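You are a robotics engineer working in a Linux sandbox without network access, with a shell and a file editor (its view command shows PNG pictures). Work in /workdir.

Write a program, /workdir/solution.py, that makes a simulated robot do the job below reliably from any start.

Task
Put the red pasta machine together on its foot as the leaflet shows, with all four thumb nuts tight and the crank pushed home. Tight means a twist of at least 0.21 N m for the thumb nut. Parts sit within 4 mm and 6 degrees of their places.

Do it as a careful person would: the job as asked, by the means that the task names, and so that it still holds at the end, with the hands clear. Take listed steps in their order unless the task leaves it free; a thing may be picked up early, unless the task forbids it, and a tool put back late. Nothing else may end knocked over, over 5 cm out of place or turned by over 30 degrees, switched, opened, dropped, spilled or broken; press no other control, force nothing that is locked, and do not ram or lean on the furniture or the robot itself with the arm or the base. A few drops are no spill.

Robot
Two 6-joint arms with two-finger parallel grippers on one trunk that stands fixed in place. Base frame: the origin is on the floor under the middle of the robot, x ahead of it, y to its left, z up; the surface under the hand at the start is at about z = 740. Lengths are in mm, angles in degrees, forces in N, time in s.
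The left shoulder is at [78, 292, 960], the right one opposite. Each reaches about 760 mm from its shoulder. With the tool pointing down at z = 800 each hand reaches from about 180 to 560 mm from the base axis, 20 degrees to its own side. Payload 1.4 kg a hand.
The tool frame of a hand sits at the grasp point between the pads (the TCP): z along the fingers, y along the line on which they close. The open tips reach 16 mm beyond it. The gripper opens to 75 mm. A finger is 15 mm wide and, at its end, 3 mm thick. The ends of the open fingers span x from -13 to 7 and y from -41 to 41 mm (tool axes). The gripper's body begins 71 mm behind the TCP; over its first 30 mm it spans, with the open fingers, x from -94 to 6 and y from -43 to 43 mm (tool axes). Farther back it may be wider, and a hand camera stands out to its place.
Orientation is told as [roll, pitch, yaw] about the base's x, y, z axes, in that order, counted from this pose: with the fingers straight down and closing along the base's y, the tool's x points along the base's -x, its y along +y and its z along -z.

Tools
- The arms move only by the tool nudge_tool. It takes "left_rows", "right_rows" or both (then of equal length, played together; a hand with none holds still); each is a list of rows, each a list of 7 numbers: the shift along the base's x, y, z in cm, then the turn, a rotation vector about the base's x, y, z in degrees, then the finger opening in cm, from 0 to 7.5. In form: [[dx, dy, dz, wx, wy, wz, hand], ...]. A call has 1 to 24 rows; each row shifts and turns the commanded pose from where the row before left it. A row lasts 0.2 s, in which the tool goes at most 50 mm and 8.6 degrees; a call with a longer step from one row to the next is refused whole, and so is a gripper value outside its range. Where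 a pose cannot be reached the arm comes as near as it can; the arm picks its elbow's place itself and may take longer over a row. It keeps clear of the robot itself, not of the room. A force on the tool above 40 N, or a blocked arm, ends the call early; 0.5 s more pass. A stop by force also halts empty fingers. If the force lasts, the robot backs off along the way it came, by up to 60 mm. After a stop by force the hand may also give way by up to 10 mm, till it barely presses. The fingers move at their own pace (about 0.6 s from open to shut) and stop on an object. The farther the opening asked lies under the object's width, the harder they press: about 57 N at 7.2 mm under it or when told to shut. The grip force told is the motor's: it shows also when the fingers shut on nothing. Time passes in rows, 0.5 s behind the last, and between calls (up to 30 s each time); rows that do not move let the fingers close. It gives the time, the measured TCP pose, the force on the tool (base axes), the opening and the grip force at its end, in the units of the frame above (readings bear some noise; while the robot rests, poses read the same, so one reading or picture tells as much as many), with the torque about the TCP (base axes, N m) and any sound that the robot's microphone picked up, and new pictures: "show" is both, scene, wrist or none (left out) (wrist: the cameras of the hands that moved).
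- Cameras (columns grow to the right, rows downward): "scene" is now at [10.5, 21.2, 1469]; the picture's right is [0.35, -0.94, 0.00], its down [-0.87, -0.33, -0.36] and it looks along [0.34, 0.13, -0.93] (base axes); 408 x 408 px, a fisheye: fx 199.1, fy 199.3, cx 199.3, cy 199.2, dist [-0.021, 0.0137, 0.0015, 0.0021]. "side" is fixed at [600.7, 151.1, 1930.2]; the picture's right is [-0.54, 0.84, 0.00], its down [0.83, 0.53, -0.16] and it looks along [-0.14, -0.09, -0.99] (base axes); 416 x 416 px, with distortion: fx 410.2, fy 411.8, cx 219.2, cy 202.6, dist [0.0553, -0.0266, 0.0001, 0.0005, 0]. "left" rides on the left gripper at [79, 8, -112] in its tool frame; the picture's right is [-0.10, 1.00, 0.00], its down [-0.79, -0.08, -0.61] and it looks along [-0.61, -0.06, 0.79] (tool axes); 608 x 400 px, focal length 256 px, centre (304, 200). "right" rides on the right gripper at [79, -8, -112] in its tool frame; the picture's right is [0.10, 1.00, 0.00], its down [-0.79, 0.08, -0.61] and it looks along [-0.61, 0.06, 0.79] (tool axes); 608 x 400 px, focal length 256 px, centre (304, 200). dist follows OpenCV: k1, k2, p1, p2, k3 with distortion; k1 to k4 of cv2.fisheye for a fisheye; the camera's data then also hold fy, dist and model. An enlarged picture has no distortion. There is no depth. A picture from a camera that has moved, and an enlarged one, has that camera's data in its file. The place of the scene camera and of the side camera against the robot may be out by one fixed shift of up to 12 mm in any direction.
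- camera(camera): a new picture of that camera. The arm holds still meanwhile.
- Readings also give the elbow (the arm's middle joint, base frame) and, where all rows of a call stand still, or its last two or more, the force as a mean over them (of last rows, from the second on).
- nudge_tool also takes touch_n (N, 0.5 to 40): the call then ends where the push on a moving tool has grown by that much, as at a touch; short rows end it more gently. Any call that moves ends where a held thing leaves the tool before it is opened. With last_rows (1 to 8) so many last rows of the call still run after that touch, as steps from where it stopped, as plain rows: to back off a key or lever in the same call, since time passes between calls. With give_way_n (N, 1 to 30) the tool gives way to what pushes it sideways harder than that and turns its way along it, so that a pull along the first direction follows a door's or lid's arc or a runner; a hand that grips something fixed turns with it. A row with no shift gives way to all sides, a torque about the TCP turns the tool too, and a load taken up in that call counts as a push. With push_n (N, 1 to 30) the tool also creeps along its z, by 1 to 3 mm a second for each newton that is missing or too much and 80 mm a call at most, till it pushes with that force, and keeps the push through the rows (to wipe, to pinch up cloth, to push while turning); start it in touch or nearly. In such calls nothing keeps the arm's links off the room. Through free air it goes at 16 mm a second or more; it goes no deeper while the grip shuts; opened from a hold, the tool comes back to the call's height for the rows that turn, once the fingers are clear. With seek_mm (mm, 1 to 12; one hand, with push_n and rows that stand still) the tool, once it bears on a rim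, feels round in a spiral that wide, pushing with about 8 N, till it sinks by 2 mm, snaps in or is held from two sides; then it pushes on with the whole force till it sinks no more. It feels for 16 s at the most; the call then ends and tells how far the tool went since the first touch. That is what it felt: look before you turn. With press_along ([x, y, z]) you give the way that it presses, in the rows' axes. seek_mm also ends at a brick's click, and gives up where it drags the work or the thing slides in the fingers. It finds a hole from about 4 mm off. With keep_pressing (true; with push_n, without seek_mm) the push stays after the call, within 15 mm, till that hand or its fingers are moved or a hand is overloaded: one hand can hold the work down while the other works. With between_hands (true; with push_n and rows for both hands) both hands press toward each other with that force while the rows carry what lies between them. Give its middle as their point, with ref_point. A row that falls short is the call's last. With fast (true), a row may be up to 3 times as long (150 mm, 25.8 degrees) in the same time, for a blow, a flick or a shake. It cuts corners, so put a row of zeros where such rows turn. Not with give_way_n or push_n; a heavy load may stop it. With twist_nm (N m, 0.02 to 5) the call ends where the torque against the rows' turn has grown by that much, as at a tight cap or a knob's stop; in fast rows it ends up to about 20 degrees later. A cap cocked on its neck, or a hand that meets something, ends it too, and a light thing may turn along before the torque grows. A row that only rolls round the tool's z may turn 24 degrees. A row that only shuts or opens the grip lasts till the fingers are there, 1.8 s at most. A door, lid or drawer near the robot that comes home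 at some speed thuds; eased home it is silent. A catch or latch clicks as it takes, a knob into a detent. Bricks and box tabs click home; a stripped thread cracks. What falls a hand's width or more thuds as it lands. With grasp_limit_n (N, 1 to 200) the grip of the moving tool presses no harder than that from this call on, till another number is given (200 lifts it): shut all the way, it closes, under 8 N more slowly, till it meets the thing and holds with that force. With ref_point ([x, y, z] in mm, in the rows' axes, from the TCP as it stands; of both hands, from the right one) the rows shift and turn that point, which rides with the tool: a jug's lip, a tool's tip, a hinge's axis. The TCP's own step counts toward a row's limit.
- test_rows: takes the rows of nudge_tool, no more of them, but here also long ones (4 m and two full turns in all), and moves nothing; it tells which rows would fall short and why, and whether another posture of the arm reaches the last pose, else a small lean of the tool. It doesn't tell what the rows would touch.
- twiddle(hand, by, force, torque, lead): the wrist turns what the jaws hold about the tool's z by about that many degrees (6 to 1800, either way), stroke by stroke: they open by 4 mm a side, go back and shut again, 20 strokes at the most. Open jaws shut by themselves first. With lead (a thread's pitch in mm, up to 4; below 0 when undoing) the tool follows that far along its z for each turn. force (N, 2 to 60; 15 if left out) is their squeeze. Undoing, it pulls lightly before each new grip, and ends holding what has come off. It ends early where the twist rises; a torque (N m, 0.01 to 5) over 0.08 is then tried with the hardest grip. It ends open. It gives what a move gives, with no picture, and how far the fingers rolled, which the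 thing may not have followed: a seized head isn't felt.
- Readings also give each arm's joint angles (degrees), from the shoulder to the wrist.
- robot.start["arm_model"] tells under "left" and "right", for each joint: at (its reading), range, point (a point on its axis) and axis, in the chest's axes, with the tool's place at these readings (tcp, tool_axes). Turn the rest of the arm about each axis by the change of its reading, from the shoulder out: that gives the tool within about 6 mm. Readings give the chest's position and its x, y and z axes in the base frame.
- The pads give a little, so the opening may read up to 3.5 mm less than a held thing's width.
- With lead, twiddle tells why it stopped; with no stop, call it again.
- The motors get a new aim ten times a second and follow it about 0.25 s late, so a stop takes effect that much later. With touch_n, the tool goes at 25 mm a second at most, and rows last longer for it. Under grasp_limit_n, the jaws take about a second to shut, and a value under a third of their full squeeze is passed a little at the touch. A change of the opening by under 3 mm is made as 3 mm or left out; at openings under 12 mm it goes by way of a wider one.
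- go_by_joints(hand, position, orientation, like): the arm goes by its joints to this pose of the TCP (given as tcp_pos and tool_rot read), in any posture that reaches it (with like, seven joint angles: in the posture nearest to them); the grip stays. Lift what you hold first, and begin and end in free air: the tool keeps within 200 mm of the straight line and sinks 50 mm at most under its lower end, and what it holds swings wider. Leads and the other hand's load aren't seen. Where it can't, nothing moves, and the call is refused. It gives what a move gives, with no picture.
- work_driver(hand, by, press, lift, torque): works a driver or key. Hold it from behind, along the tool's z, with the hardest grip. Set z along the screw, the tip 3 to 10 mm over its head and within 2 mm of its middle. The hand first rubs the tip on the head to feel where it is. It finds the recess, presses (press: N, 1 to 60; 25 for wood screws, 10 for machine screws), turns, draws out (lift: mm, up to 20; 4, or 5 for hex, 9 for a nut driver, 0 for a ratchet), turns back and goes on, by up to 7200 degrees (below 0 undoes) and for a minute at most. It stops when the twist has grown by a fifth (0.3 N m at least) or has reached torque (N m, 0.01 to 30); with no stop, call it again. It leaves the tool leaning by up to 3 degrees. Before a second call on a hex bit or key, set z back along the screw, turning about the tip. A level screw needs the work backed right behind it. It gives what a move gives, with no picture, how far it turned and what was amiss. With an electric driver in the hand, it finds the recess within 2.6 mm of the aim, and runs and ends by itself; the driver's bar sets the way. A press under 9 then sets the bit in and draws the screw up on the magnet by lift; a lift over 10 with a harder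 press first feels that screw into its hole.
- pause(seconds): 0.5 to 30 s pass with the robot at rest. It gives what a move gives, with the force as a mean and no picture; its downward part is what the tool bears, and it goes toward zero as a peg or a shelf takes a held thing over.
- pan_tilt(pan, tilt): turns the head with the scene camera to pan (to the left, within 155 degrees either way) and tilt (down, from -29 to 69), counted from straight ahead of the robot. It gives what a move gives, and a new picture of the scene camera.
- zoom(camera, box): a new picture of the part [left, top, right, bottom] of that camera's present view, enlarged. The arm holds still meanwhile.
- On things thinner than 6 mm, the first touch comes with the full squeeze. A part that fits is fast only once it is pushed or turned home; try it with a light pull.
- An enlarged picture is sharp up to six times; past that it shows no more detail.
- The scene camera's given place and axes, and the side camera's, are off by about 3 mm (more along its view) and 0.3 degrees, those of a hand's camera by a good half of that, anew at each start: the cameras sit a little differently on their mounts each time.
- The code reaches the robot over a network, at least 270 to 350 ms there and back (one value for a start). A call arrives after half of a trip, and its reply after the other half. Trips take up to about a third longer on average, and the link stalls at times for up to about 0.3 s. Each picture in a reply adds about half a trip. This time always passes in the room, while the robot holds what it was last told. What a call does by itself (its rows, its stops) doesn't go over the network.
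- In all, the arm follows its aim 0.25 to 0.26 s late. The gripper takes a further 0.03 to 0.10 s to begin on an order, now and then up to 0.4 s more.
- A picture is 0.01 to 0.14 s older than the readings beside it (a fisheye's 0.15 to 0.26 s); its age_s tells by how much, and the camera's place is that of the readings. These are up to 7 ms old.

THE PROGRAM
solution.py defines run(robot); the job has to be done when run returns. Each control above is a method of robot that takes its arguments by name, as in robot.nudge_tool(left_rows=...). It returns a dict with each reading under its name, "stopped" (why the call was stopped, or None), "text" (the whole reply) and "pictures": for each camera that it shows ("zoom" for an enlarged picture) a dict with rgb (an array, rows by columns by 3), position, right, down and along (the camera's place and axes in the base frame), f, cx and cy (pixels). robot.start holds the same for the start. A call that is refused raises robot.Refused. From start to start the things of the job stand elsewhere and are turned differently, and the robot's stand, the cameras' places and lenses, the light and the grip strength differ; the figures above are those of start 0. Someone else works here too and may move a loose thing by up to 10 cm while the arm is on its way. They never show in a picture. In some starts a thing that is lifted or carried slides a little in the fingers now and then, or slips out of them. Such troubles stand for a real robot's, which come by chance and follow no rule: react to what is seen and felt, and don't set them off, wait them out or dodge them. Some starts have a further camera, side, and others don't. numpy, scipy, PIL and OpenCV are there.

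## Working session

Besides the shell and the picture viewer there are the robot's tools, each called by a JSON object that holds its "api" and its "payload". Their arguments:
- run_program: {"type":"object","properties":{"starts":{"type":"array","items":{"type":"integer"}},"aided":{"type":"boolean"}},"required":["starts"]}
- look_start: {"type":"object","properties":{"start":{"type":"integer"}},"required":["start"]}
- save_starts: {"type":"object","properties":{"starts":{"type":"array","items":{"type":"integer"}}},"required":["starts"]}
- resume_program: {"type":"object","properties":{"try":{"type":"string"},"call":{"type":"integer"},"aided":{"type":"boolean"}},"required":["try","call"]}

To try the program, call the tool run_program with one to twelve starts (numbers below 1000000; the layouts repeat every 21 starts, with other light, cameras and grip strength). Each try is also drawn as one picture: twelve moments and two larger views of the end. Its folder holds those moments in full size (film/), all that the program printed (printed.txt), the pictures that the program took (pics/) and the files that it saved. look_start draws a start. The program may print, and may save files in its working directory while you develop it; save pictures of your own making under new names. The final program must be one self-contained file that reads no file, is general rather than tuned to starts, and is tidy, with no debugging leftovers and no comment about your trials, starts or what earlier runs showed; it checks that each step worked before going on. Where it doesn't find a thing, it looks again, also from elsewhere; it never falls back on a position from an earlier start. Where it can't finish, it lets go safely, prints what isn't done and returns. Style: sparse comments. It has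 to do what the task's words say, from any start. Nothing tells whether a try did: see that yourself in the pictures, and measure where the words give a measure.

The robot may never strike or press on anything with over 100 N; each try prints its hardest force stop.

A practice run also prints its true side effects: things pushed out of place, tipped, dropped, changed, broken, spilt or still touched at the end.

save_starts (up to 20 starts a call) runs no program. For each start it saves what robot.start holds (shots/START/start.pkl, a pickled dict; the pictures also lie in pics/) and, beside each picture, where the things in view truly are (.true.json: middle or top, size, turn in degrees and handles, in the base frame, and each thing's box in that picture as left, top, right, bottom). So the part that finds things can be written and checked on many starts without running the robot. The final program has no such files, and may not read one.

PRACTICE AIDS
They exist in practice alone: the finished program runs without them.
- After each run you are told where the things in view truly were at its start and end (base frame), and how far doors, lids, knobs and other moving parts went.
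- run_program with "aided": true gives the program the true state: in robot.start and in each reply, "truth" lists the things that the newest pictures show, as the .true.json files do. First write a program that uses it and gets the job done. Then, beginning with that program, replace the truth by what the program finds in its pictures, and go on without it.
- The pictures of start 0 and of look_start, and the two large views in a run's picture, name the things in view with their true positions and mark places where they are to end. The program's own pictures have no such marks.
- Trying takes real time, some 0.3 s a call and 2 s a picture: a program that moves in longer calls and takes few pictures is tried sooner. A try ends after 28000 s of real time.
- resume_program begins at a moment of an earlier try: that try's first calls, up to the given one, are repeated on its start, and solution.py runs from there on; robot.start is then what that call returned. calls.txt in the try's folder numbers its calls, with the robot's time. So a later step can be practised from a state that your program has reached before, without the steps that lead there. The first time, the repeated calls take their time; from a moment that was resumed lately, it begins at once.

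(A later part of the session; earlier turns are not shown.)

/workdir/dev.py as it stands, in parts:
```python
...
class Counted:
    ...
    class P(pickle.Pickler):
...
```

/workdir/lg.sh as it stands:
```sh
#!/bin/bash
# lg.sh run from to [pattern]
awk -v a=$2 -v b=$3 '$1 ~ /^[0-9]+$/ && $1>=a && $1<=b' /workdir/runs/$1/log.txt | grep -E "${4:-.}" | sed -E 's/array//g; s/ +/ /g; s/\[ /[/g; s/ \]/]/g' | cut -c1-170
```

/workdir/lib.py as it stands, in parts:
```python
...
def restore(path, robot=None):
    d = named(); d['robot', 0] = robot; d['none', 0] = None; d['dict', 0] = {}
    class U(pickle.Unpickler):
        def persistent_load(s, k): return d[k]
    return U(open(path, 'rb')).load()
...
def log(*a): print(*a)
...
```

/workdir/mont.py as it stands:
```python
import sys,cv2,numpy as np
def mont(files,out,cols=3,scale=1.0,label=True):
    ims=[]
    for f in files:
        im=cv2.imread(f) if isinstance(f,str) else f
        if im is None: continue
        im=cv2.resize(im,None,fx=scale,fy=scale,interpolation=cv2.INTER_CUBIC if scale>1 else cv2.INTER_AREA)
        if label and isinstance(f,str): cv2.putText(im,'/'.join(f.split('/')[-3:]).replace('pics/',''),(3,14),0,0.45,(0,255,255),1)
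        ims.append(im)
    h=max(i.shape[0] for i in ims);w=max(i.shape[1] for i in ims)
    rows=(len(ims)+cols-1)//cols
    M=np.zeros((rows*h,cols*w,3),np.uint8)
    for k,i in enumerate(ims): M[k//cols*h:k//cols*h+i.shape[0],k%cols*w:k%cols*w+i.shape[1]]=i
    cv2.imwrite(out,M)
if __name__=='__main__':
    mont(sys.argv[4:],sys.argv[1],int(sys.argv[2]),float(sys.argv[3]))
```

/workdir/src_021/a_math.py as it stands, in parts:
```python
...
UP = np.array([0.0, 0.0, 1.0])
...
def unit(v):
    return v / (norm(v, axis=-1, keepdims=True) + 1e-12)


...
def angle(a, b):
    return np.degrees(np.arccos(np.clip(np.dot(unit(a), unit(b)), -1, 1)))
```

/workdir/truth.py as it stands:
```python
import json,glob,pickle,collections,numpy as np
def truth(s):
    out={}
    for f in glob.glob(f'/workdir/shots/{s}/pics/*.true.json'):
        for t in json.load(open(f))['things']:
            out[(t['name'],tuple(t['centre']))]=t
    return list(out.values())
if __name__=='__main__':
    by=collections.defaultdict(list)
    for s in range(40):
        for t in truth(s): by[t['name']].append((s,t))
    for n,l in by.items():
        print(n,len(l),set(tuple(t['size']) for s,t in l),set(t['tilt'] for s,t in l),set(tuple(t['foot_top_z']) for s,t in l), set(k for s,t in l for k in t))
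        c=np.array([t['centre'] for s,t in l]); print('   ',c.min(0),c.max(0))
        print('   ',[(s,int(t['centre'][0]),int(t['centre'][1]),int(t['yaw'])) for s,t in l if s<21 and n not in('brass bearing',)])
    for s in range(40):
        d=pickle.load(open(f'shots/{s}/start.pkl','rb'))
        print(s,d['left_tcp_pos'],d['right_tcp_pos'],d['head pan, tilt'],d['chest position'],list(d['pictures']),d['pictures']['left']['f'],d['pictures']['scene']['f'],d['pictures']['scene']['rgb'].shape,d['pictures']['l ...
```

```bash
cd /workdir; cat lib.py | head -60; cat > t_peck.py <<'E'
import re,sys,glob,numpy as np
from lib import *
for run in sys.argv[1:]:
    L=open(f'runs/{run}/log.txt').read().split('\n')
    for i,l in enumerate(L):
        if '== nut' in l and 'final 1' in l: print(run, re.sub(r' +',' ',l)[:130])
        if ' stud ' in l: print('     ', re.sub(r' +',' ',l)[:80])
        if 'nut at' in l:
            n=int(l.split()[0]); v=np.array(l.split('[')[1].split(']')[0].split(),float)
            d=restore(f'runs/{run}/n/{n:04d}_load.pk'); P=d['place']; c=(d['motion']@d['bodies'][0][1])[:3,3]-P[:3,3]
            h=unit(c*(1,1,0)); s=np.cross(UP,h)
            pre=[x for x in L[i-6:i] if 'dipped' in x][-1]; w=np.array(pre.split('[')[1].split(']')[0].split(),float)
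            print('   %4d along %5.1f across %5.1f depth %5.1f | pre %5.1f %5.1f %5.1f | view head %4.0f down %3.0f'%(n,v[:3]@h,v[:3]@s,v[2],w[:3]@h,w[:3]@s,w[2],np.degrees(np.arctan2(h[1],h[0])),90-angle(c,-UP)), 'IN' if v[2]<8.6 else '')
E
python t_peck.py 021_start41 021_start30 021_start28 021_start21
```

```text
import glob,pickle,sys,time,os
exec(''.join(open(f).read() for f in sorted(glob.glob('/workdir/src/*.py'))))
np.set_printoptions(precision=2,suppress=True,linewidth=200)
from truth import truth
from mont import mont
def load(p):
    d=pickle.load(open(p+'.pkl','rb'));d['rgb']=cv2.imread(p+'.png')[:,:,::-1].copy();return d
NAMES={'dial side frame':'dial frame','crank side frame':'crank frame','dough chute':'chute','steel roller':'roller','brass bearing':'bearing','thumb nut':'nut'}
def true_things(s):
    out=[]
    for t in truth(s):
        k=NAMES.get(t['name'],t['name']);R=rz(t['yaw']+(270 if k=='crank frame' else 90))
        if k=='crank':R=R@ry(-90)
        m=SHAPES[k].middle.copy()
        if 'frame' in k:m[1]=6
        th=Thing(k,pose(R,np.array(t['centre'])-R@m));th.tilt=t['tilt'];out.append(th)
    return out
def draw(v,bodies,screens=(),k=1,im=None,col=(255,255,0)):
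    if im is None: im=cv2.resize(v.rgb[:,:,::-1],None,fx=k,fy=k,interpolation=cv2.INTER_CUBIC)
    for p in v.edges(bodies,screens)[1]: cv2.circle(im,tuple(((p+.5)*k*8-4).astype(int)),5,col,-1,cv2.LINE_AA,3)
    return im
class FakeRobot:
    def __init__(s,n): s.start=pickle.load(open(f'/workdir/shots/{n}/start.pkl','rb'))
KNOWN={}
def world(s):
    T,F,table,walls=pickle.load(open(f'/workdir/sv/{s}.world','rb'));b=Bench();b.things=[Thing(k,p) for k,p in T];b.fixtures={k:Thing(k,p) for k,p in F.items()};b.table,b.walls=table,walls
    r=FakeRobot(s);P=Planner(b,[Arm(r,h) for h in SIDES]);P.known=KNOWN;return b,P
def lean(T): return round(angle(T[:3,2],-UP))
def named():
    d = {('shape', k): v for k, v in SHAPES.items()}; d.update({('finger', k): v for k, v in FINGERS.items()}); d['rail', 0] = RAIL
    d.update({('class', k): v for k, v in globals().items() if isinstance(v, type)}); return d
def restore(path, robot=None):
    d = named(); d['robot', 0] = robot; d['none', 0] = None; d['dict', 0] = {}
    class U(pickle.Unpickler):
        def persistent_load(s, k): return d[k]
    return U(open(path, 'rb')).load()
def zoomfile(run,n):
    calls=[l.split() for l in open(f'{run}/calls.txt')];zs=[int(c[0]) for c in calls if c[-1]=='zoom'];fs=sorted(glob.glob(f'{run}/pics/*_zoom.png'),key=lambda f:int(os.path.basename(f).split('_')[0]))
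    return fs[zs.index(n)-(len(zs)-len(fs))]
def noted(path):
    d=restore(path);run=os.path.dirname(os.path.dirname(path));n=int(os.path.basename(path)[:4])
    d['view']=View(dict(rgb=cv2.imread(zoomfile(run,n))[:,:,::-1].copy(),f=d['f'],cx=d['centre'][0]+.5,cy=d['centre'][1]+.5),d['place']);return d
def log(*a): print(*a)
def topdown(b,k=0.55,marks=()):
    im=np.full((int(680*k),int(1300*k),3),40,np.uint8)
    px=lambda p: np.int32(np.c_[(650-p[:,1])*k,(880-p[:,0])*k])
    pl,h=b.table; cv2.fillConvexPoly(im,px(apply(pl,[(h[0],h[1],0),(h[0],-h[1],0),(-h[0],-h[1],0),(-h[0],h[1],0)])),(80,110,80))
    col={RED:(40,40,200),BRASS:(30,190,230),BLUE:(255,90,30),BLACK:(0,0,0),WOOD:(90,140,190),PALE:(210,210,210),MIRROR:(210,210,210)}
    for sh,pl in b.bodies():
        for p in sorted(sh.pieces,key=lambda p:apply(pl,p.corners)[:,2].max()): cv2.fillConvexPoly(im,cv2.convexHull(px(apply(pl,p.corners))),col[p.material])
    for s in (1,-1): cv2.circle(im,tuple(px(np.array([[60,300*s]]))[0].tolist()),int(680*k),(150,150,0),1)
    for m in marks: cv2.circle(im,tuple(px(np.array([m]))[0].tolist()),14,(255,0,255),1)
    return im
def moves(run):
    out=[];f=open(f'/workdir/runs/{run}/moves.pk','rb')
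    while True:
        try: out.append(pickle.load(f))
        except EOFError: return out
def scatter(x,y,c,title,xr,yr,cr=(40,120),w=250,h=230):
    im=np.full((h,w,3),255,np.uint8);px=lambda a,b:(int((a-xr[0])/(xr[1]-xr[0])*w),int(h-(b-yr[0])/(yr[1]-yr[0])*h))
021_start41  527 1027 == nut right from [ 664.52 -265.81 748.5 ] to [559.57 -35.13 882. ] cost 9.3 final 1 rough 0 gap 9 lean 36 36 slant [0. 
       544 1060 stud [ 0.42 -0.04 0.02 -0. 0. -0. ] q 0.84 n 125
    549 along  -0.2 across   1.0 depth   9.9 | pre  -0.7   1.1   9.3 | view head   68 down  25 
    557 along   0.2 across  -0.9 depth  10.4 | pre   1.6   0.3   9.9 | view head   65 down  25 
    564 along  -2.6 across  -0.3 depth   7.4 | pre  -1.5  -0.4   6.6 | view head   63 down  26 IN
    571 along  -0.7 across  -0.4 depth   9.6 | pre  -0.4   0.2   9.1 | view head   64 down  25 
    577 along   1.8 across  -1.1 depth  10.1 | pre   2.0   0.5   9.4 | view head   67 down  25 
    583 along   1.3 across   0.7 depth  10.4 | pre   1.4   1.2   9.6 | view head   65 down  25 
    589 along  -2.0 across  -0.9 depth  10.1 | pre  -0.8  -1.0   9.0 | view head   62 down  26 
    599 along  -1.3 across   1.6 depth  10.3 | pre   0.1   3.5   9.7 | view head   66 down  25 
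    607 along   3.7 across  -3.1 depth  10.3 | pre   3.1  -3.8   9.6 | view head   64 down  25 
021_start41  614 1159 == nut right from [ 532.71 -436.61 748.49] to [559.57 -35.13 882. ] cost 9.3 final 1 rough 0 gap 9 lean 36 36 slant [0. 
       628 1182 stud [ 0.4 -0.08 0.02 0. 0. -0. ] q 0.89 n 127
    635 along  -2.3 across  -0.4 depth   6.9 | pre  -1.7  -0.2   6.6 | view head   61 down  25 IN
    643 along   0.0 across  -1.2 depth  10.6 | pre   0.3  -1.2   9.8 | view head   63 down  24 
    649 along  -2.2 across   1.3 depth  10.6 | pre  -1.1   1.4   9.3 | view head   59 down  25 
    658 along  -0.5 across   0.5 depth  10.8 | pre   0.9   1.6   9.9 | view head   63 down  24 
    664 along   0.5 across  -0.9 depth  10.5 | pre   1.4  -0.2   9.4 | view head   64 down  24 
    670 along   0.6 across   1.0 depth  10.5 | pre   1.4   1.7   9.8 | view head   63 down  24 
    675 along  -2.3 across  -0.3 depth   7.0 | pre  -1.5  -0.8   6.1 | view head   61 down  25 IN
    683 along   3.9 across  -4.6 depth  11.5 | pre   7.0  -4.0   9.0 | view head   58 down  24 
    697 along   2.5 across  -1.3 depth  10.3 | pre   2.5  -1.0   9.2 | view head   62 down  24 
021_start41  703 1290 == nut right from [ 569.66 -193.55 748.5 ] to [559.57 -35.13 882. ] cost 9.3 final 1 rough 0 gap 9 lean 36 36 slant [0. 
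       717 1314 stud [ 0.51 -0.07 0.02 -0. 0. 0. ] q 0.86 n 125
    722 along   0.5 across  -0.3 depth   9.3 | pre   0.2   0.5   9.0 | view head   63 down  24 
    728 along   1.2 across  -0.8 depth  10.3 | pre   0.9  -1.1   9.7 | view head   64 down  24 
    735 along  -0.6 across  -0.3 depth   6.0 | pre  -1.0   1.4   6.5 | view head   64 down  25 IN
021_start41  821 1594 == nut left from [329.78 -24.9 748.5 ] to [560.44 138.87 882. ] cost 6.3 final 1 rough 0 gap 9 lean 27 27 slant [0. 0. 0
       835 1622 stud [ 1.05 -0.54 0.05 0. 0. -0. ] q 0.84 n 125
    848 along   1.0 across  -0.2 depth  10.8 | pre   0.5   0.0  10.3 | view head    9 down  33 
    853 along   1.0 across  -0.1 depth  10.8 | pre   1.4   0.5  10.2 | view head    9 down  33 
    860 along  -1.5 across   0.2 depth   9.2 | pre  -1.2   0.1   9.6 | view head    8 down  35 
    867 along  -1.9 across   0.1 depth   7.2 | pre  -0.9   0.5   5.7 | view head   10 down  34 IN
021_start41  989 1978 == nut right from [ 411.94 -476.85 748.5 ] to [473.57 -34.69 882. ] cost 4.3 final 1 rough 0 gap 9 lean 18 18 slant [0. 
      1006 2009 stud [ 0.03 0.45 0.01 -0. -0. -0. ] q 0.80 n 117
   1014 along   0.4 across  -0.0 depth   5.8 | pre  -1.0   0.2   5.4 | view head   76 down  43 IN
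021_start41 1109 2268 == nut right from [ 338.8 -333.4 748.49] to [473.57 -34.69 882. ] cost 4.5 final 1 rough 0 gap 9 lean 18 18 slant [0. 0.
      1123 2301 stud [ 0.22 -0.29 -0.01 0. 0. 0. ] q 0.45 n 84
   1130 along  -0.5 across  -0.4 depth  18.6 | pre   0.4  -0.9  15.4 | view head   80 down  42 
   1137 along   0.5 across  -1.5 depth  17.8 | pre   1.4  -0.7  17.9 | view head   81 down  41 
   1147 along   0.7 across  -0.6 depth  17.7 | pre   0.2  -0.8  15.6 | view head   77 down  41 
   1153 along   1.2 across  -1.0 depth  17.6 | pre   1.4  -1.2  17.1 | view head   77 down  42 
   1160 along   1.8 across  -2.3 depth  18.0 | pre   2.3  -2.1  17.4 | view head   79 down  42 
   1177 along   1.7 across  -0.9 depth  17.3 | pre   0.9  -1.1  15.4 | view head   71 down  44 
   1192 along   1.2 across  -2.6 depth  17.3 | pre   0.3  -3.0  15.6 | view head   68 down  45 
   1209 along   0.7 across  -0.1 depth  17.7 | pre   0.5   0.2  15.9 | view head   72 down  46 
   1226 along   6.7 across  -4.0 depth  17.2 | pre   4.4  -4.5  16.3 | view head   73 down  46 
021_start41 1232 2479 == nut right from [ 326.97 -375.82 748.5 ] to [473.57 -34.69 882. ] cost 4.5 final 1 rough 0 gap 9 lean 18 18 slant [0. 
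      1246 2507 stud [-0.06 0.2 0. -0. 0. -0. ] q 0.36 n 98
   1256 along   1.4 across  -0.8 depth  17.6 | pre   0.9  -0.6  16.0 | view head   94 down  41 
   1263 along   1.6 across  -1.5 depth  17.6 | pre   0.8  -1.9  17.3 | view head   94 down  42 
   1273 along   0.9 across  -1.0 depth  17.8 | pre   1.4  -0.4  16.3 | view head   91 down  42 
   1287 along   1.4 across  -1.8 depth  17.9 | pre  -0.1  -1.8  16.6 | view head   92 down  43 
   1304 along   2.0 across  -3.8 depth  18.4 | pre   1.2  -3.9  16.3 | view head   88 down  44 
   1319 along   2.3 across  -1.8 depth  18.8 | pre   1.7  -1.6  17.0 | view head   85 down  44 
   1336 along   5.5 across  -8.0 depth  18.0 | pre   5.0  -7.9  15.9 | view head   86 down  43 
   1353 along   5.5 across  -9.0 depth  18.5 | pre   6.1  -8.8  15.1 | view head   86 down  43 
   1370 along   7.8 across -11.0 depth  17.6 | pre   8.3 -10.1  16.2 | view head   85 down  43 
021_start41 1376 2717 == nut right from [ 301.88 -398.8 748.5 ] to [473.57 -34.69 882. ] cost 4.4 final 1 rough 0 gap 9 lean 18 18 slant [0. 0
      1391 2746 stud [ 0.17 1.44 0.03 -0. 0. -0. ] q 0.36 n 115
   1400 along   1.4 across  -0.8 depth  17.6 | pre   2.5   0.3  15.9 | view head   95 down  42 
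   1407 along   2.2 across  -2.3 depth  17.5 | pre   1.1  -2.5  17.0 | view head   96 down  42 
   1424 along   0.5 across  -1.4 depth  18.2 | pre   0.4  -1.1  16.1 | view head   93 down  43 
   1430 along   0.6 across  -1.8 depth  18.9 | pre   1.6  -1.8  17.9 | view head   93 down  44 
   1444 along   1.8 across  -3.2 depth  18.0 | pre   2.4  -2.4  16.3 | view head   96 down  43 
   1461 along   2.0 across  -1.1 depth  18.3 | pre   1.4  -0.9  16.8 | view head   89 down  44 
   1478 along   2.0 across  -4.9 depth  18.4 | pre   2.1  -4.1  16.4 | view head   85 down  45 
   1495 along   4.4 across  -6.3 depth  18.2 | pre   5.4  -5.5  16.1 | view head   84 down  44 
021_start41 1513 2948 == nut right from [328.85 24.02 748.5 ] to [473.57 -34.69 882. ] cost 4.4 final 1 rough 0 gap 9 lean 18 18 slant [0. 0. 
      1528 2976 stud [ 0.09 1.83 0.05 -0. -0. -0. ] q 0.43 n 74
   1535 along   1.1 across  -1.3 depth  17.8 | pre   1.8  -0.7  16.2 | view head   95 down  41 
   1545 along   1.5 across  -2.2 depth  17.8 | pre   1.3  -1.8  16.3 | view head   95 down  41 
   1562 along   0.5 across  -1.9 depth  18.6 | pre   0.4  -1.5  17.1 | view head   90 down  43 
   1569 along   0.7 across  -2.5 depth  18.9 | pre   0.2  -2.6  17.7 | view head   92 down  43 
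   1586 along   8.3 across -13.9 depth  17.6 | pre   8.9 -13.9  15.8 | view head   93 down  41 
   1603 along   5.8 across  -9.6 depth  17.7 | pre   5.4  -9.4  16.2 | view head   96 down  41 
021_start41 1621 3133 == nut right from [328.64 -26.6 748.5 ] to [473.57 -34.69 882. ] cost 4.4 final 1 rough 0 gap 9 lean 18 18 slant [0. 0. 
      1635 3159 stud [-0.4 1.39 0.03 -0. -0. -0. ] q 0.34 n 119
   1644 along   0.4 across  -1.2 depth  17.5 | pre  -0.5  -1.4  15.8 | view head   93 down  41 
   1650 along   0.4 across  -1.3 depth  17.6 | pre   0.9  -0.9  17.4 | view head   94 down  41 
   1659 along   0.8 across  -0.4 depth  17.6 | pre   1.3   0.1  16.0 | view head   92 down  41 
   1666 along   1.3 across  -1.8 depth  17.7 | pre   0.8  -1.6  17.3 | view head   93 down  41 
   1683 along   2.8 across  -4.4 depth  18.1 | pre   2.4  -3.8  16.5 | view head   93 down  42 
   1700 along   7.9 across -11.1 depth  17.2 | pre   7.7 -10.7  14.9 | view head   98 down  41 
   1717 along   8.2 across -18.9 depth  17.0 | pre   9.0 -18.4  15.3 | view head  104 down  41 
   1734 along   6.0 across -20.3 depth  15.3 | pre   7.1 -19.4  13.3 | view head  100 down  42 
   1751 along   8.0 across -19.1 depth  16.7 | pre   6.2 -19.7  15.7 | view head   95 down  41 
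021_start30  793 1582 == nut right from [ 623.49 -318.21 748.5 ] to [ 556.78 -183.82 882. ] cost 5.5 final 1 rough 0 gap 9 lean 27 27 slant [0
       809 1614 stud [ 0.85 0.59 0.03 -0. -0. -0. ] q 0.87 n 122
    813 along   0.5 across  -0.2 depth   7.0 | pre  -0.0  -0.1   6.5 | view head   67 down  33 IN
021_start30  952 1976 == nut right from [ 538.06 -251.43 748.5 ] to [557.48 -9.82 882. ] cost 10.1 final 1 rough 0 gap 9 lean 36 36 slant [0. 
       967 2002 stud [ 0.32 0.32 0.02 -0. 0. -0. ] q 0.86 n 126
    973 along  -1.0 across  -0.2 depth   6.3 | pre   0.2   0.8   5.5 | view head   63 down  24 IN
021_start28  617 1284 == nut right from [ 587.02 -400.05 748.49] to [551.88 -93.22 882. ] cost 6.7 final 1 rough 0 gap 9 lean 27 27 slant [0. 
       634 1318 stud [ 1.42 0. 0.03 0. 0. -0. ] q 0.86 n 123
    645 along   0.0 across  -0.2 depth   8.5 | pre  -0.8  -0.4   8.4 | view head   57 down  34 IN
021_start28  802 1770 == nut left from [304.44 121.49 748.5 ] to [552.82 80.77 882. ] cost 7.4 final 1 rough 0 gap 9 lean 27 27 slant [0. 0. 0
       816 1799 stud [ 0.23 -0.54 0.02 -0. 0. 0. ] q 0.71 n 123
    825 along   0.1 across  -0.5 depth  10.3 | pre  -0.5   0.4   8.4 | view head  -11 down  34 
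    830 along  -1.7 across  -0.0 depth  10.3 | pre  -0.3   0.1   8.9 | view head  -11 down  32 
    836 along  -1.4 across   0.2 depth  10.4 | pre  -1.6  -0.1   9.6 | view head  -11 down  32 
    842 along  -1.0 across  -0.6 depth  10.5 | pre  -1.3  -0.8   9.8 | view head   -9 down  33 
    849 along   0.7 across  -0.1 depth   7.1 | pre   0.9   0.0   5.7 | view head   -9 down  32 IN
021_start28  933 1964 == nut left from [307.9 129.55 748.5 ] to [552.82 80.77 882. ] cost 7.4 final 1 rough 0 gap 9 lean 27 27 slant [0. 0. 0.
       948 1993 stud [ 0.3 -0.5 0.01 -0. 0. 0. ] q 0.32 n 120
    965 along  -0.3 across  -2.0 depth  23.5 | pre   5.0  -2.6  22.6 | view head    2 down  33 
    982 along  12.1 across  -3.8 depth  24.4 | pre   8.3  -0.7  20.7 | view head   13 down  31 
    999 along  10.5 across  -4.1 depth  24.5 | pre  10.1  -2.3  22.2 | view head   17 down  30 
   1016 along  18.3 across   2.0 depth  11.9 | pre   4.9   1.9  22.3 | view head   16 down  31 
   1034 along  -1.2 across  -5.7 depth  23.6 | pre  -1.4  -4.8  22.1 | view head   31 down  26 
   1051 along   2.6 across  -3.6 depth  24.3 | pre   2.6  -2.2  22.6 | view head   23 down  27 
   1068 along   4.4 across  -3.7 depth  24.2 | pre   5.5  -2.6  22.9 | view head   22 down  29 
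   1085 along   3.8 across  -2.3 depth  24.5 | pre   1.1  -1.0  25.8 | view head   23 down  27 
   1102 along   6.3 across  -4.3 depth  24.6 | pre   6.6  -2.0  21.9 | view head   18 down  30 
021_start28 1108 2244 == nut left from [ 305.73 -101.79 748.5 ] to [552.82 80.77 882. ] cost 7.4 final 1 rough 0 gap 9 lean 27 27 slant [0. 0.
021_start28 1113 2251 == nut left from [ 303.89 -100.65 749.19] to [552.82 80.77 882. ] cost 7.4 final 1 rough 0 gap 9 lean 27 27 slant [0. 0.
      1127 2279 stud [ 0.02 -0.59 -0.01 -0. -0. -0. ] q 0.35 n 123
   1144 along   0.6 across  -2.4 depth  24.1 | pre   4.5  -1.3  23.0 | view head    6 down  31 
   1161 along   6.7 across  -4.2 depth  24.7 | pre   6.5  -3.8  22.8 | view head   15 down  29 
   1178 along   8.1 across  -6.2 depth  24.7 | pre   7.1  -2.5  20.7 | view head   18 down  29 
   1195 along   5.9 across  -4.5 depth  24.5 | pre   4.7  -3.1  22.6 | view head   19 down  30 
   1212 along   8.0 across  -7.2 depth  24.1 | pre   8.8  -4.0  21.1 | view head   21 down  28 
   1229 along   4.6 across  -2.3 depth  23.9 | pre   2.4   0.7  24.5 | view head   31 down  25 
   1246 along   0.8 across  -3.6 depth  23.2 | pre   1.2  -1.6  21.7 | view head   31 down  24 
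   1263 along   1.1 across  -2.8 depth  23.3 | pre   1.2  -1.4  21.1 | view head   30 down  26 
   1280 along   2.1 across  -3.6 depth  23.8 | pre   1.8  -3.8  21.9 | view head   26 down  28 
021_start28 1286 2528 == nut left from [433.61 476.65 748.5 ] to [552.82 80.77 882. ] cost 7.4 final 1 rough 0 gap 9 lean 27 27 slant [0. 0. 0
      1301 2558 stud [ 0.42 -0.69 0.02 0. 0. 0. ] q 0.35 n 121
   1318 along  12.6 across  -3.2 depth  23.7 | pre  11.8  -2.5  22.3 | view head   -7 down  32 
   1335 along   8.9 across  -2.8 depth  24.2 | pre   8.3  -2.8  22.7 | view head   -5 down  33 
   1352 along   2.2 across  -2.7 depth  24.1 | pre   3.9  -0.5  20.7 | view head    3 down  34 
   1369 along  10.4 across  -3.6 depth  24.6 | pre   3.8  -3.2  23.2 | view head   10 down  31 
   1386 along   4.0 across  -2.9 depth  24.1 | pre   5.7  -0.4  20.9 | view head   12 down  32 
   1403 along   5.2 across  -0.9 depth  24.5 | pre   3.3   1.7  22.3 | view head   20 down  30 
   1420 along   3.7 across  -2.2 depth  24.2 | pre   3.7   1.5  21.2 | view head   23 down  30 
   1437 along   6.2 across  -0.7 depth  19.5 | pre   1.6   4.0  20.2 | view head   18 down  30 
   1454 along   3.3 across  -1.6 depth  24.1 | pre   2.4  -1.3  22.9 | view head   23 down  29 
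021_start28 1459 2806 == nut left from [476.43 274.44 748.5 ] to [552.82 80.77 882. ] cost 7.4 final 1 rough 0 gap 9 lean 27 27 slant [0. 0. 0
      1474 2831 stud [ 0.07 -0.15 0. 0. -0. -0. ] q 0.31 n 125
   1491 along   4.1 across  -1.6 depth  24.9 | pre   3.5  -1.3  23.6 | view head   -6 down  32 
   1508 along   5.3 across  -3.4 depth  23.3 | pre   6.4  -3.5  22.9 | view head    1 down  32 
   1525 along   3.9 across  -3.7 depth  24.3 | pre   7.4   1.0  20.3 | view head   10 down  31 
   1542 along   7.1 across  -4.0 depth  24.6 | pre   5.5  -2.5  22.8 | view head   18 down  30 
   1559 along  10.6 across  -6.5 depth  24.8 | pre   9.9  -4.0  22.1 | view head   16 down  29 
   1576 along   9.5 across  -4.3 depth  24.1 | pre   9.7  -1.8  22.0 | view head   23 down  27 
   1593 along   1.2 across  -0.4 depth  23.9 | pre   1.0   0.3  23.1 | view head   24 down  29 
   1610 along   2.8 across  -1.1 depth  24.2 | pre   4.0   0.2  24.0 | view head   25 down  27 
   1627 along   3.7 across  -2.9 depth  24.6 | pre   4.3  -0.1  21.5 | view head   25 down  27 
```

```bash
cd /workdir; ./lg.sh 021_start41 1014 1082 "height|nut |light|tighten|==|TROUB|first" | cut -c1-130 | tail -32; ./lg.sh 021_start28 849 857 | cut -c1-130; ls runs/021_start41/n/10[4-8]*_nut.jpg | tail -4; python mont.py v/a.png 2 1 $(ls runs/021_start41/n/10[4-8]*_nut.jpg | tail -3) runs/021_start28/n/0855_nut.jpg
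```

```text
1028 2067 nut [-0.85 1.39 -0.32 0.56 -1.08 0.8] q 0.78 n 747
1029 2070 height 3.22 spare 2.6
1030 2077 height 2.80 spare 2.6
1031 2084 height 2.38 spare 2.6
1033 2090 nut [-0.72 1.19 0.79 -0.11 -0.32 -1.48] q 0.85 n 750
1033 2090 height 2.76 spare 2.6
1034 2098 height 2.34 spare 2.6
1035 2106 height 1.93 spare 2.6
1037 2112 nut [-0.58 1.53 -0.55 -0.12 -0.53 -7.28] q 0.85 n 735
1037 2112 height 0.96 spare 2.6
1038 2118 light None 27.3 [-0.1 0.05 0.09] -149.26357353545595
1039 2122 height 0.55 spare 2.2
1040 2127 light None 27.3 [-0.14 0.11 0.07] -148.87177152789454
1041 2131 height 0.13 spare 1.8
1042 2135 light None 26.2 [-0.05 0.13 0.06] -148.93523414583908
1044 2139 nut [-0.88 1.56 -0.29 0.09 -1.03 -0.16] q 0.76 n 756
1045 2142 height -0.29 spare 1.4
1046 2145 light True 25.9 [-0.01 0.29 -0.09] -18.345309066438155
1048 2147 nut [-1.69 2.96 -1.28 0.14 -1.3 -4.03] q 0.86 n 680
1050 2151 height -1.58 spare -1.0
1054 2167 tighten None turned [-5.51 5.81 -0.67 -1.59 -1.92 -149.26] [-0.11 0.13 0.08] [-3.9 -3.8 1.2]
1056 2171 nut [-0.95 1.59 -3.01 -1.46 0.4 2.75] q 0.40 n 670
1058 2175 height -4.59 spare -1.0
1062 2190 tighten None turned [-4.23 7.55 -1.96 -0.56 -3.36 -147.77] [-0.14 0.08 0.07] [-4.6 -4.1 3.]
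1064 2194 nut [-0.72 1.01 -0.74 0.34 0.45 -0.98] q 0.33 n 621
1066 2198 height -5.32 spare -1.0
1070 2214 tighten None turned [-3.71 6.92 -2.24 1.49 -1.87 -150.27] [-0.08 0.17 0.11] [-3.3 -3.3 4.4]
1072 2218 nut [-0.36 0.52 0.14 0.46 0.05 0.53] q 0.37 n 669
1074 2222 height -5.18 spare -1.0
1076 2230 tighten True turned [-2.7 4.34 -0.07 1.86 -3.47 -54.85] [0.11 0.07 -0.01] [-1.4 -0.9 1.8]
1078 2233 nut [0.14 0.03 -1.15 -0.11 -0.39 -7.64] q 0.32 n 610
1080 2238 TROUBLE the nut is gone
 849 1844 anchor [-0.53 -0.09 -0.46 0.12 1.05 0.15] q 0.81 n 663
 849 1844 load [0.2 -0.12 0.36 -0.21 -0.78 -0.42] q 0.87 n 826
 849 1844 nut at [0.68 -0.17 7.1 -0.63 -1.73 -0.62]
 849 1844 first stroke 48
 850 1848 TEXT None ['stops so far: 1, the hardest at 40 N']
 851 1849 TEXT None ['stops so far: 1, the hardest at 40 N']
 852 1852 TEXT None ['stops so far: 1, the hardest at 40 N']
 852 1852 CHECKPOINT 5
 852 1852 == screw left lean 45 range 126
 853 1853 TEXT None ['stops so far: 1, the hardest at 40 N']
 853 1853 reset moved [0.09 0.27 -0.79 0.24 0.03 0.03]
 854 1858 TEXT None ['stops so far: 1, the hardest at 40 N']
 854 1858 travel left 19 rows; miss [0.09 -0.06 0. 0.15 0.12 0.02] [-0.67 -0.26 0.61] bias [0.05 -0.5 0.11 -0.4 0.08 -0.1]
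 855 1858 anchor [-0.03 -1.35 1.26 -0.61 0.44 0.44] q 0.43 n 1745
 855 1858 nut [0.2 -0.64 -1.96 0.21 -0.53 -0.79] q 0.30 n 743
 855 1858 TROUBLE the nut is gone
 855 1858 CHECKPOINT 5
 856 1863 TEXT None ['stops so far: 1, the hardest at 40 N']
 856 1863 travel left 14 rows; miss [0.25 -0.62 0.17 -0.13 0.2 0.07] [-2.66 -1.35 2.88] bias [-0.01 -0.34 0.07 -0.37 0.03 -0.12]
 857 1867 TEXT None ['stops so far: 1, the hardest at 40 N']
 857 1867 travel right 10 rows; miss [-0.09 -0.08 0.23 0.63 0.13 0.3] [-1.45 -0.54 -3.81] bias [-0.02 -0.32 -0. -0.2 0.01 0.07]
runs/021_start41/n/1056_nut.jpg
runs/021_start41/n/1064_nut.jpg
runs/021_start41/n/1072_nut.jpg
runs/021_start41/n/1078_nut.jpg
```

View /workdir/v/a.png

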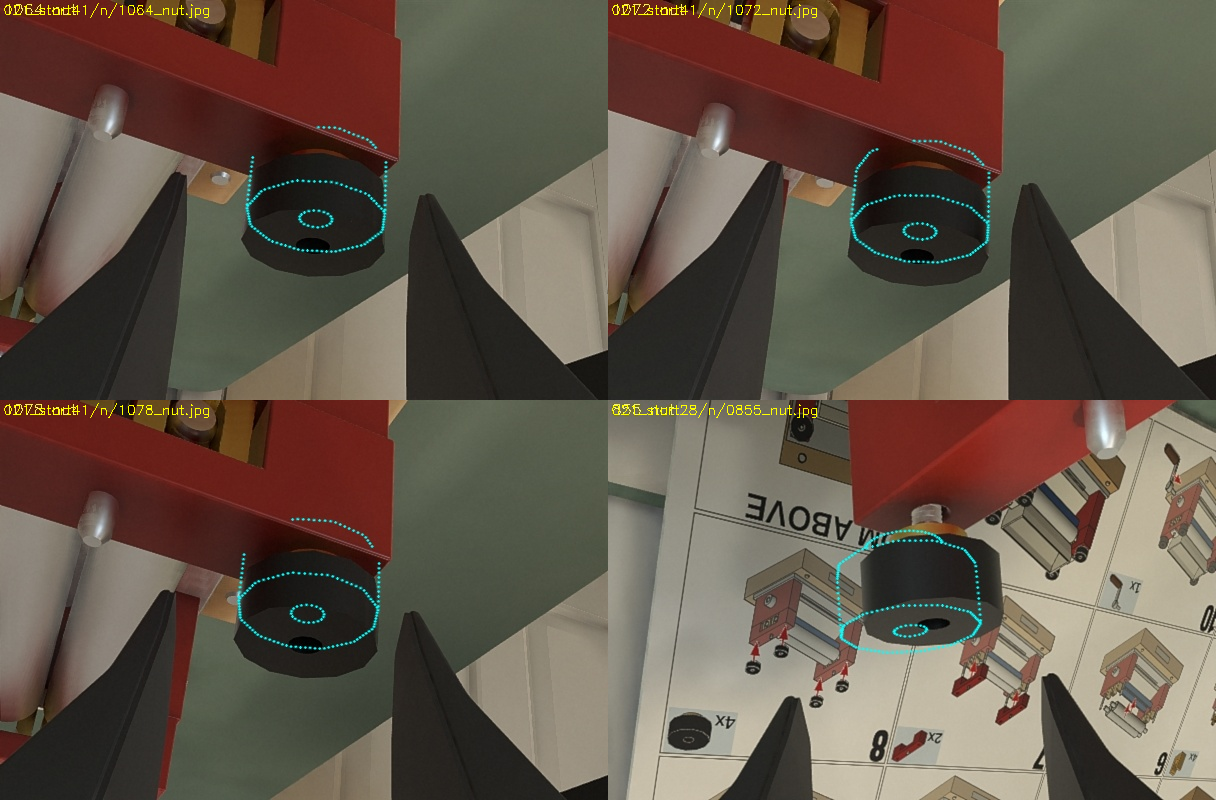

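```bash
cd /workdir; ls runs/021_start30 | grep -v "^ck_"; ./lg.sh 021_start41 738 945 "light|tighten|==|TROUB|TEXT" | sed 's/; the commanded.*//' | cut -c1-200; echo; ./lg.sh 021_start30 816 1035 "light|tighten|==|TROUB|TEXT" | sed 's/; the commanded.*//' | cut -c1-150 | head -50
```

```text
calls.txt
cks.txt
film
film.png
log.txt
moves.pk
n
pics
printed.txt
solution.py
truth.pk
 738 1346 == screw right lean 54 range 126
 766 1450 light None 25.9 [0. 0.04 0.04] -124.62154382101811
 768 1458 light None 25.9 [-0.06 0.03 -0.03] -125.78693074497032
 770 1467 light None 25.9 [-0.07 0.13 0.03] -125.76538967136591
 773 1475 light None 25.9 [-0.03 0.06 0.05] -124.75365877688164
 775 1483 light None 25.5 [-0.03 0.05 0.06] -125.22802786962686
 777 1491 light None 25.9 [0.02 0.03 0.03] -125.26118027841287
 782 1504 light None 25.5 [-0.09 0.1 0.04] -125.60439450614426
 784 1512 light None 25.5 [0.02 0.01 0.04] -125.50048474740716
 789 1530 TEXT stopped in row 16 (right hand): the torque grew by the amount asked
 789 1530 tighten True turned [-6.31 11. 1.08 -1.04 0.01 -115.11] [0.09 -0.01 -0.02] [1.8 3.8 3.3]
 795 1542 TEXT stopped in row 9 (right hand): the torque grew by the amount asked
 795 1542 tighten True turned [-0.84 3.69 0.25 5.32 0.63 -25.38] [0.01 0.13 0.07] [-1.2 0. -0.3]
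 801 1555 TEXT stopped in row 10 (right hand): the torque grew by the amount asked
 801 1555 tighten True turned [-2.38 1.36 -1.86 2.58 -3.39 -23.68] [0.08 -0.07 0.03] [-1.7 -1.1 0.6]
 807 1568 TEXT stopped in row 12 (right hand): the held thing left the tool
 807 1568 tighten True turned [3.1 8.9 4.25 5.63 -0.99 -35.6] [-0.01 -0.01 -0.03] [-0.2 -0.1 0.]
 813 1581 TEXT stopped in row 12 (right hand): the torque grew by the amount asked
 813 1581 tighten True turned [0.99 5.19 1.02 5.28 -0.23 -31.42] [-0.01 0.05 0.13] [-0.4 0.2 0.5]
 819 1590 TEXT stopped in row 4 (right hand): the torque grew by the amount asked
 819 1590 tighten True turned [-0.47 1.8 -0.5 3.9 0.86 -9.5] [0.01 0. 0.03] [-2. -0.3 0.3]
 821 1594 == nut left from [329.78 -24.9 748.5] to [560.44 138.87 882.] cost 6.3 final 1 rough 0 gap 9 lean 27 27 slant [0. 0. 0.] pinch [0. 0. 12.] [0.97 -0.26 -0.]
 870 1672 == screw left lean 45 range 132
 896 1767 light None 25.5 [0.05 0.1 0.04] -130.86943265477402
 898 1775 light None 25.5 [0.01 0.08 0.05] -131.11922845913273
 902 1786 light None 25.5 [0.06 0.06 0.05] -131.07070201907848
 904 1794 TEXT stopped in row 8 (left hand): the torque grew by the amount asked
 904 1794 light True 25.9 [0.02 -0.08 -0.11] -87.39563971118557
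 907 1798 TEXT None ['left hand out of reach, approached as far as the arm can: row 1 (row 1: joint 4 at its end (1 is at the shoulder); short by 7.0 mm and 2.0 degrees)'
 910 1803 TROUBLE out of reach
 910 1803 == screw left lean 54 range 144
 916 1815 TEXT stopped in row 11 (left hand): the torque grew by the amount asked
 916 1815 light True 26.6 [-0.04 -0.28 -0.13] -120.53905584240796
 919 1820 TEXT None ['left hand out of reach, approached as far as the arm can: row 1 (row 1: joint 4 at its end (1 is at the shoulder); short by 5.0 mm and 4.0 degrees)'
 922 1824 TROUBLE out of reach
 922 1824 == screw left lean 36 range 132
 929 1839 light None 25.5 [-0.05 -0.02 0.03] -132.18311727044102
 931 1845 TEXT stopped in row 5 (left hand): the torque grew by the amount asked
 931 1845 light True 27.3 [0.06 0.07 -0.06] -18.55986653995783
 934 1850 TEXT None ['left hand out of reach, approached as far as the arm can: row 1 (row 1: joint 4 at its end (1 is at the shoulder); short by 6.0 mm and 2.0 degrees)'
 937 1854 TROUBLE out of reach
 937 1854 == screw left lean 45 range 60
 943 1866 light None 25.9 [-0.07 0.05 0.19] -57.64383680956338
 945 1873 TEXT stopped in row 6 (left hand): the torque grew by the amount asked
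 945 1873 light True 25.9 [0.03 0.01 -0.04] -57.530129114977484

 816 1626 == screw right lean 36 range 144
 845 1746 light None 27.2 [-0.1 0.07 0.04] -143.03852078153977
 847 1754 light None 25.5 [-0.03 0.12 0.04] -143.1817392142367
 853 1779 light None 25.5 [-0.02 0.1 0.04] -143.00219817529018
 858 1791 TEXT stopped in row 10 (right hand): the torque grew by the amount asked
 858 1791 light True 27.0 [0. -0.05 -0.18] -115.35861405280791
 862 1799 TEXT None ['right hand out of reach, approached as far as the arm can: row 5 (row 5: joint 4 at its end (1 is at the shoulder); short by 9.0
 865 1803 TROUBLE out of reach
 865 1803 == screw right lean 36 range 144
 870 1813 TEXT stopped in row 12 (right hand): the torque grew by the amount asked
 870 1813 light True 28.0 [0.02 -0.03 -0.09] -137.00070283087737
 875 1823 TEXT None ['right hand out of reach, approached as far as the arm can: row 1 (row 1: joint 4 at its end (1 is at the shoulder); short by 6.0
 878 1828 TROUBLE out of reach
 878 1828 == screw right lean 36 range 144
 883 1837 TEXT stopped in row 5 (right hand): the torque grew by the amount asked
 883 1837 light True 27.8 [-0.04 0.08 -0.25] -6.697013160542649
 890 1847 TEXT None ['right hand out of reach, approached as far as the arm can: row 1 (row 1: joint 4 at its end (1 is at the shoulder); short by 13.
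 891 1848 TROUBLE out of reach
 891 1848 == screw right lean 36 range 144
 896 1858 TEXT stopped in row 8 (right hand): the torque grew by the amount asked
 896 1858 light True 27.5 [0.03 0. -0.13] -95.52276098573512
 901 1868 TEXT None ['right hand out of reach, approached as far as the arm can: row 1 (row 1: joint 4 at its end (1 is at the shoulder); short by 6.0
 904 1872 TROUBLE out of reach
 904 1872 == screw right lean 36 range 144
 909 1885 light None 27.2 [-0.06 -0.05 0.18] -143.23275571503618
 911 1891 TEXT stopped in row 5 (right hand): the torque grew by the amount asked
 911 1891 light True 27.8 [0. 0.07 -0.23] -10.524241792267409
 917 1900 TEXT None ['right hand out of reach, approached as far as the arm can: row 1 (row 1: joint 4 at its end (1 is at the shoulder); short by 9.0
 918 1901 TROUBLE out of reach
 918 1901 == screw right lean 36 range 144
 924 1912 TEXT stopped in row 8 (right hand): the torque grew by the amount asked
 924 1912 light True 27.2 [0.1 -0.05 -0.09] -90.39684922717092
 930 1926 TEXT stopped in row 15 (right hand): the torque grew by the amount asked
 930 1926 tighten True turned [0.16 3.91 -0.27 1.94 -6.93 -38.14] [0.13 0.03 -0.04] [-1.9 -0.6 -0.5]
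 938 1946 tighten None turned [-2.09 14.93 0.6 2.54 -2.66 -143.14] [0.01 -0.02 0.04] [-5.9 -3.6 3.1]
 944 1963 TEXT stopped in row 24 (right hand): the held thing left the tool
 944 1963 tighten True turned [10.88 12.42 4.92 4.51 -4. -72.32] [-0.03 0. 0.03] [-1. 0.2 0.3]
 950 1972 TEXT stopped in row 3 (right hand): the torque grew by the amount asked
 950 1972 tighten True turned [-0.09 -0.41 -0.38 -0.56 -0.57 -1.53] [0.05 0.12 -0.03] [-4.6 0.5 0.4]
 952 1976 == nut right from [538.06 -251.43 748.5] to [557.48 -9.82 882.] cost 10.1 final 1 rough 0 gap 9 lean 36 36 slant [0. 0. 0.] pinch [0. 0. 12.
 976 2016 == screw left lean 54 range 108
1022 2192 light None 27.2 [-0.03 0.03 0.15] -107.59372137202502
1026 2200 TEXT stopped in row 5 (left hand): the torque grew by the amount asked
1026 2200 light True 27.8 [0.01 -0.01 -0.09] -11.609627457734966
1030 2206 TEXT None ["left hand out of reach, approached as far as the arm can: row 1 (row 1: the arm can't take that pose from this posture; short by
1033 2210 TROUBLE out of reach
```

```bash
cd /workdir; grep -n "def stroke" -A42 src/g_plan.py; grep -n "def strain" -A22 src/g_plan.py
```

```text
159:def stroke_costs(wrist, reached):
160-    """The cost of a short stroke from each of the evenly turned poses along the last axis, going clockwise."""
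161-    free, steps = reached, 0
162-    for k in range(1, 11):
163-        free = free & np.roll(reached & (np.abs(wrist - np.roll(wrist, -1, -1)) < 60), k, -1)
164-        steps = steps + free
165-    return np.where(steps >= 3, 0.6 * (10 - steps), np.inf)
166-
167-
168-class Planner:
169-    def __init__(self, bench, arms):
170-        self.bench, self.arms, self.known = bench, arms, {}
171-
172-    def grasps(self, kind):
173-        if kind not in self.known:
174-            self.known[kind] = Grasps(kind)
175-        return self.known[kind]
176-
177-    def clearance(self, centres, radii, but=(), cap=ROOMY, table=True):
178-        """The least gap, up to cap, between each row of balls and the room."""
179-        points, radii = centres.reshape(-1, 3), np.broadcast_to(radii, centres.shape[:2]).ravel()
180-        above = points[:, 2] - TABLE_Z - radii
181-        gaps = np.minimum(cap, above + np.minimum(3, 3 * above + 2)) if table else np.full(len(points), float(cap))
182-        for normal, level in self.bench.walls:
183-            gaps = np.minimum(gaps, level - 5 - points @ normal - radii)
184-        x, y, z = points.T.copy()
185-        for shape, place in self.bench.bodies(but) + [(TRUNK, np.eye(4))]:
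186-            corners = apply(place, shape.corners)
187-            low, high, reach = corners.min(0), corners.max(0), radii + cap
188-            i = np.flatnonzero((z - reach < high[2]) & (y - reach < high[1]) & (y + reach > low[1]))
189-            i = i[(x[i] - reach[i] < high[0]) & (x[i] + reach[i] > low[0])]
190-            local = apply(inv(place), points[i])
191-            for piece in shape.pieces if len(i) else []:
192-                j = np.flatnonzero(np.maximum(piece.low - local, local - piece.high).max(1) < reach[i])
193-                gaps[i[j]] = np.minimum(gaps[i[j]], piece.distance(local[j]) - radii[i[j]])
194-        return gaps.reshape(centres.shape[:2]).min(1)
195-
196-    def arm_clearance(self, arm, q, widths, but=(), cap=ROOMY, load=None):
197-        """The same for an arm in each of the postures q, its fingers at each of the widths, with a load in its hand."""
198-        links = arm.links(q)
199-        centres = [carried(links[k], ARM_BALLS[ARM_BALLS[:, 0] == k, 1:4]) for k in (6, 4, 3, 2, 1)]
200-        centres += [finger_centres(links[6], w + np.zeros(len(q))) for w in widths]
201-        radii = np.r_[ARM_BALLS[:, 4], np.tile(FINGER_BALLS[:, 3] + FINGER_BALLS[:, 4], 2 * len(widths))]
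--
375:    def stroke(self, nut):
376-        """The arm and the tool poses of the longest stroke that turns a nut clockwise on its stud."""
377-        best = (0, None, None)
378-        for arm, tilt in itertools.product(self.arms, range(-54, 55, 9)):
379-            turns = [rz(a) @ ry(tilt) @ DOWN for a in range(0, -720, -6)]
380-            tools = np.array([pose(turn, apply(nut.place, (0, 0, 12)) - turn @ PINCH) for turn in turns])
381-            q, cost = self.strain(arm, tools, -10 * UP, 40, 8)
382-            free = np.isfinite(cost)
383-            if free.any():
384-                free[free] = self.arm_clearance(arm, q[free], [28, 48], [nut], 6) > 0.5
385-            first = 0
386-            for i in np.flatnonzero(free):
387-                first = first if i and free[i - 1] and np.abs(q[i] - q[i - 1]).max() < 25 else i
388-                start = max(first, i - 32)
389-                worth = (i - start) / (1 + cost[start:i + 1].mean() / 12)
390-                best = max(best, (worth, arm, tools[start:i + 1]), key=lambda b: b[0])
391-        if not best[0]:
392-            raise Trouble('the nut cannot be turned')
393-        return best[1:]
394-
395-    def pushing_grip(self, crank, seat):
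396-        """The arm and the grip on the crank's hub with which it is best pushed in."""
397-        grasps, push, best = self.grasps('crank'), np.r_[seat[:3, 1], 0, 0, 0], (np.inf, None, None)
398-        among = np.flatnonzero(norm(carried(grasps.tools, PINCH[None])[:, 0, ::2], axis=1) < 4)
399-        for arm in self.arms:
400-            costs = self.picks(arm, crank, seat, grasps, among)[0] / 3 + crank.shunned(arm, grasps.tools[among])
401-            for i in np.flatnonzero(np.isfinite(costs)):
402-                q = arm.joints(seat @ grasps.tools[among[i]])
403-                cost = costs[i] + 100 * np.abs(torques(arm.side, q, seat[:3, 3], push)[3:]).max() + (16 - slack(q)).clip(0)
404-                best = min(best, (cost, arm, grasps.tools[among[i]]), key=lambda b: b[0])
405-        if best[1] is None:
406-            raise Trouble('the crank cannot be pushed')
407-        return best[1:]
408-
409-    def plan(self, thing, goals, aside=False):
410-        """The next move for a part: to its goal or, where that is out of reach or awkward, to a better place."""
411-        grasps = self.grasps(thing.kind)
412-        options = self.pickable(thing, grasps, thing.place)
413-        direct = None if aside else self.best_move(thing, grasps, options, goals)
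414-        if direct and direct.cost < 13 + 6 * (thing.moves + (thing.kind == 'crank')):
415-            return direct
416-        moves, tiers = [direct], [(grasps, options)]
417-        if min((costs[0] for _, costs, _ in options.values()), default=np.inf) > 14 and thing.kind not in ROUND:
237:    def strain(self, arm, tools, away, elbow=30, least=2.5):
238-        """Postures for tool poses, and how awkward they are there and a way off; inf out of reach."""
239-        q, off = arm.joints(tools), arm.joints(raised(tools, away))
240-        spare = np.minimum(slack(q), slack(off) + 1)
241-        with np.errstate(invalid='ignore'):
242-            cost = ((14 - spare).clip(0) / 3 + (50 - q[..., 2]).clip(0) / 10 + (np.abs(q[..., 4] - 90) / 50) ** 4
243-                    + (np.degrees(np.arccos(-tools[..., 2, 2].clip(-1, 1))) / 36) ** 2)
244-            return q, np.where((spare > least) & (np.abs(q[..., 4] - 90) < 76) & (q[..., 2] > elbow), cost, np.inf)
245-
246-    def unseen(self, thing, point, tools):
247-        """For each tool pose, whether something hides a point of a part from the hand's camera."""
248-        return depth_along(self.bench.bodies([thing]), point, unit(carried(tools, LENS[None])[:, 0] - point)) < 150
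249-
250-    def picks(self, arm, thing, place, grasps, among):
251-        """The cost of each of these grasps on a part at a place, and how far the fingers may stand off it."""
252-        tools, widths = place @ grasps.tools[among], grasps.spans[among]
253-        q, cost = self.strain(arm, tools, HOVER * way_out(tools))
254-        gaps, i = np.zeros(len(among)), np.flatnonzero(np.isfinite(cost))
255-        if len(i):
256-            room = self.arm_clearance(arm, q[i], [widths[i], widths[i] + 6], [thing], 6)
257-            cost[i] += np.where(room > 0.5, 5 / room.clip(0.5), np.inf)
258-            i = i[room > 0.5]
259-            gaps[i] = 3
```

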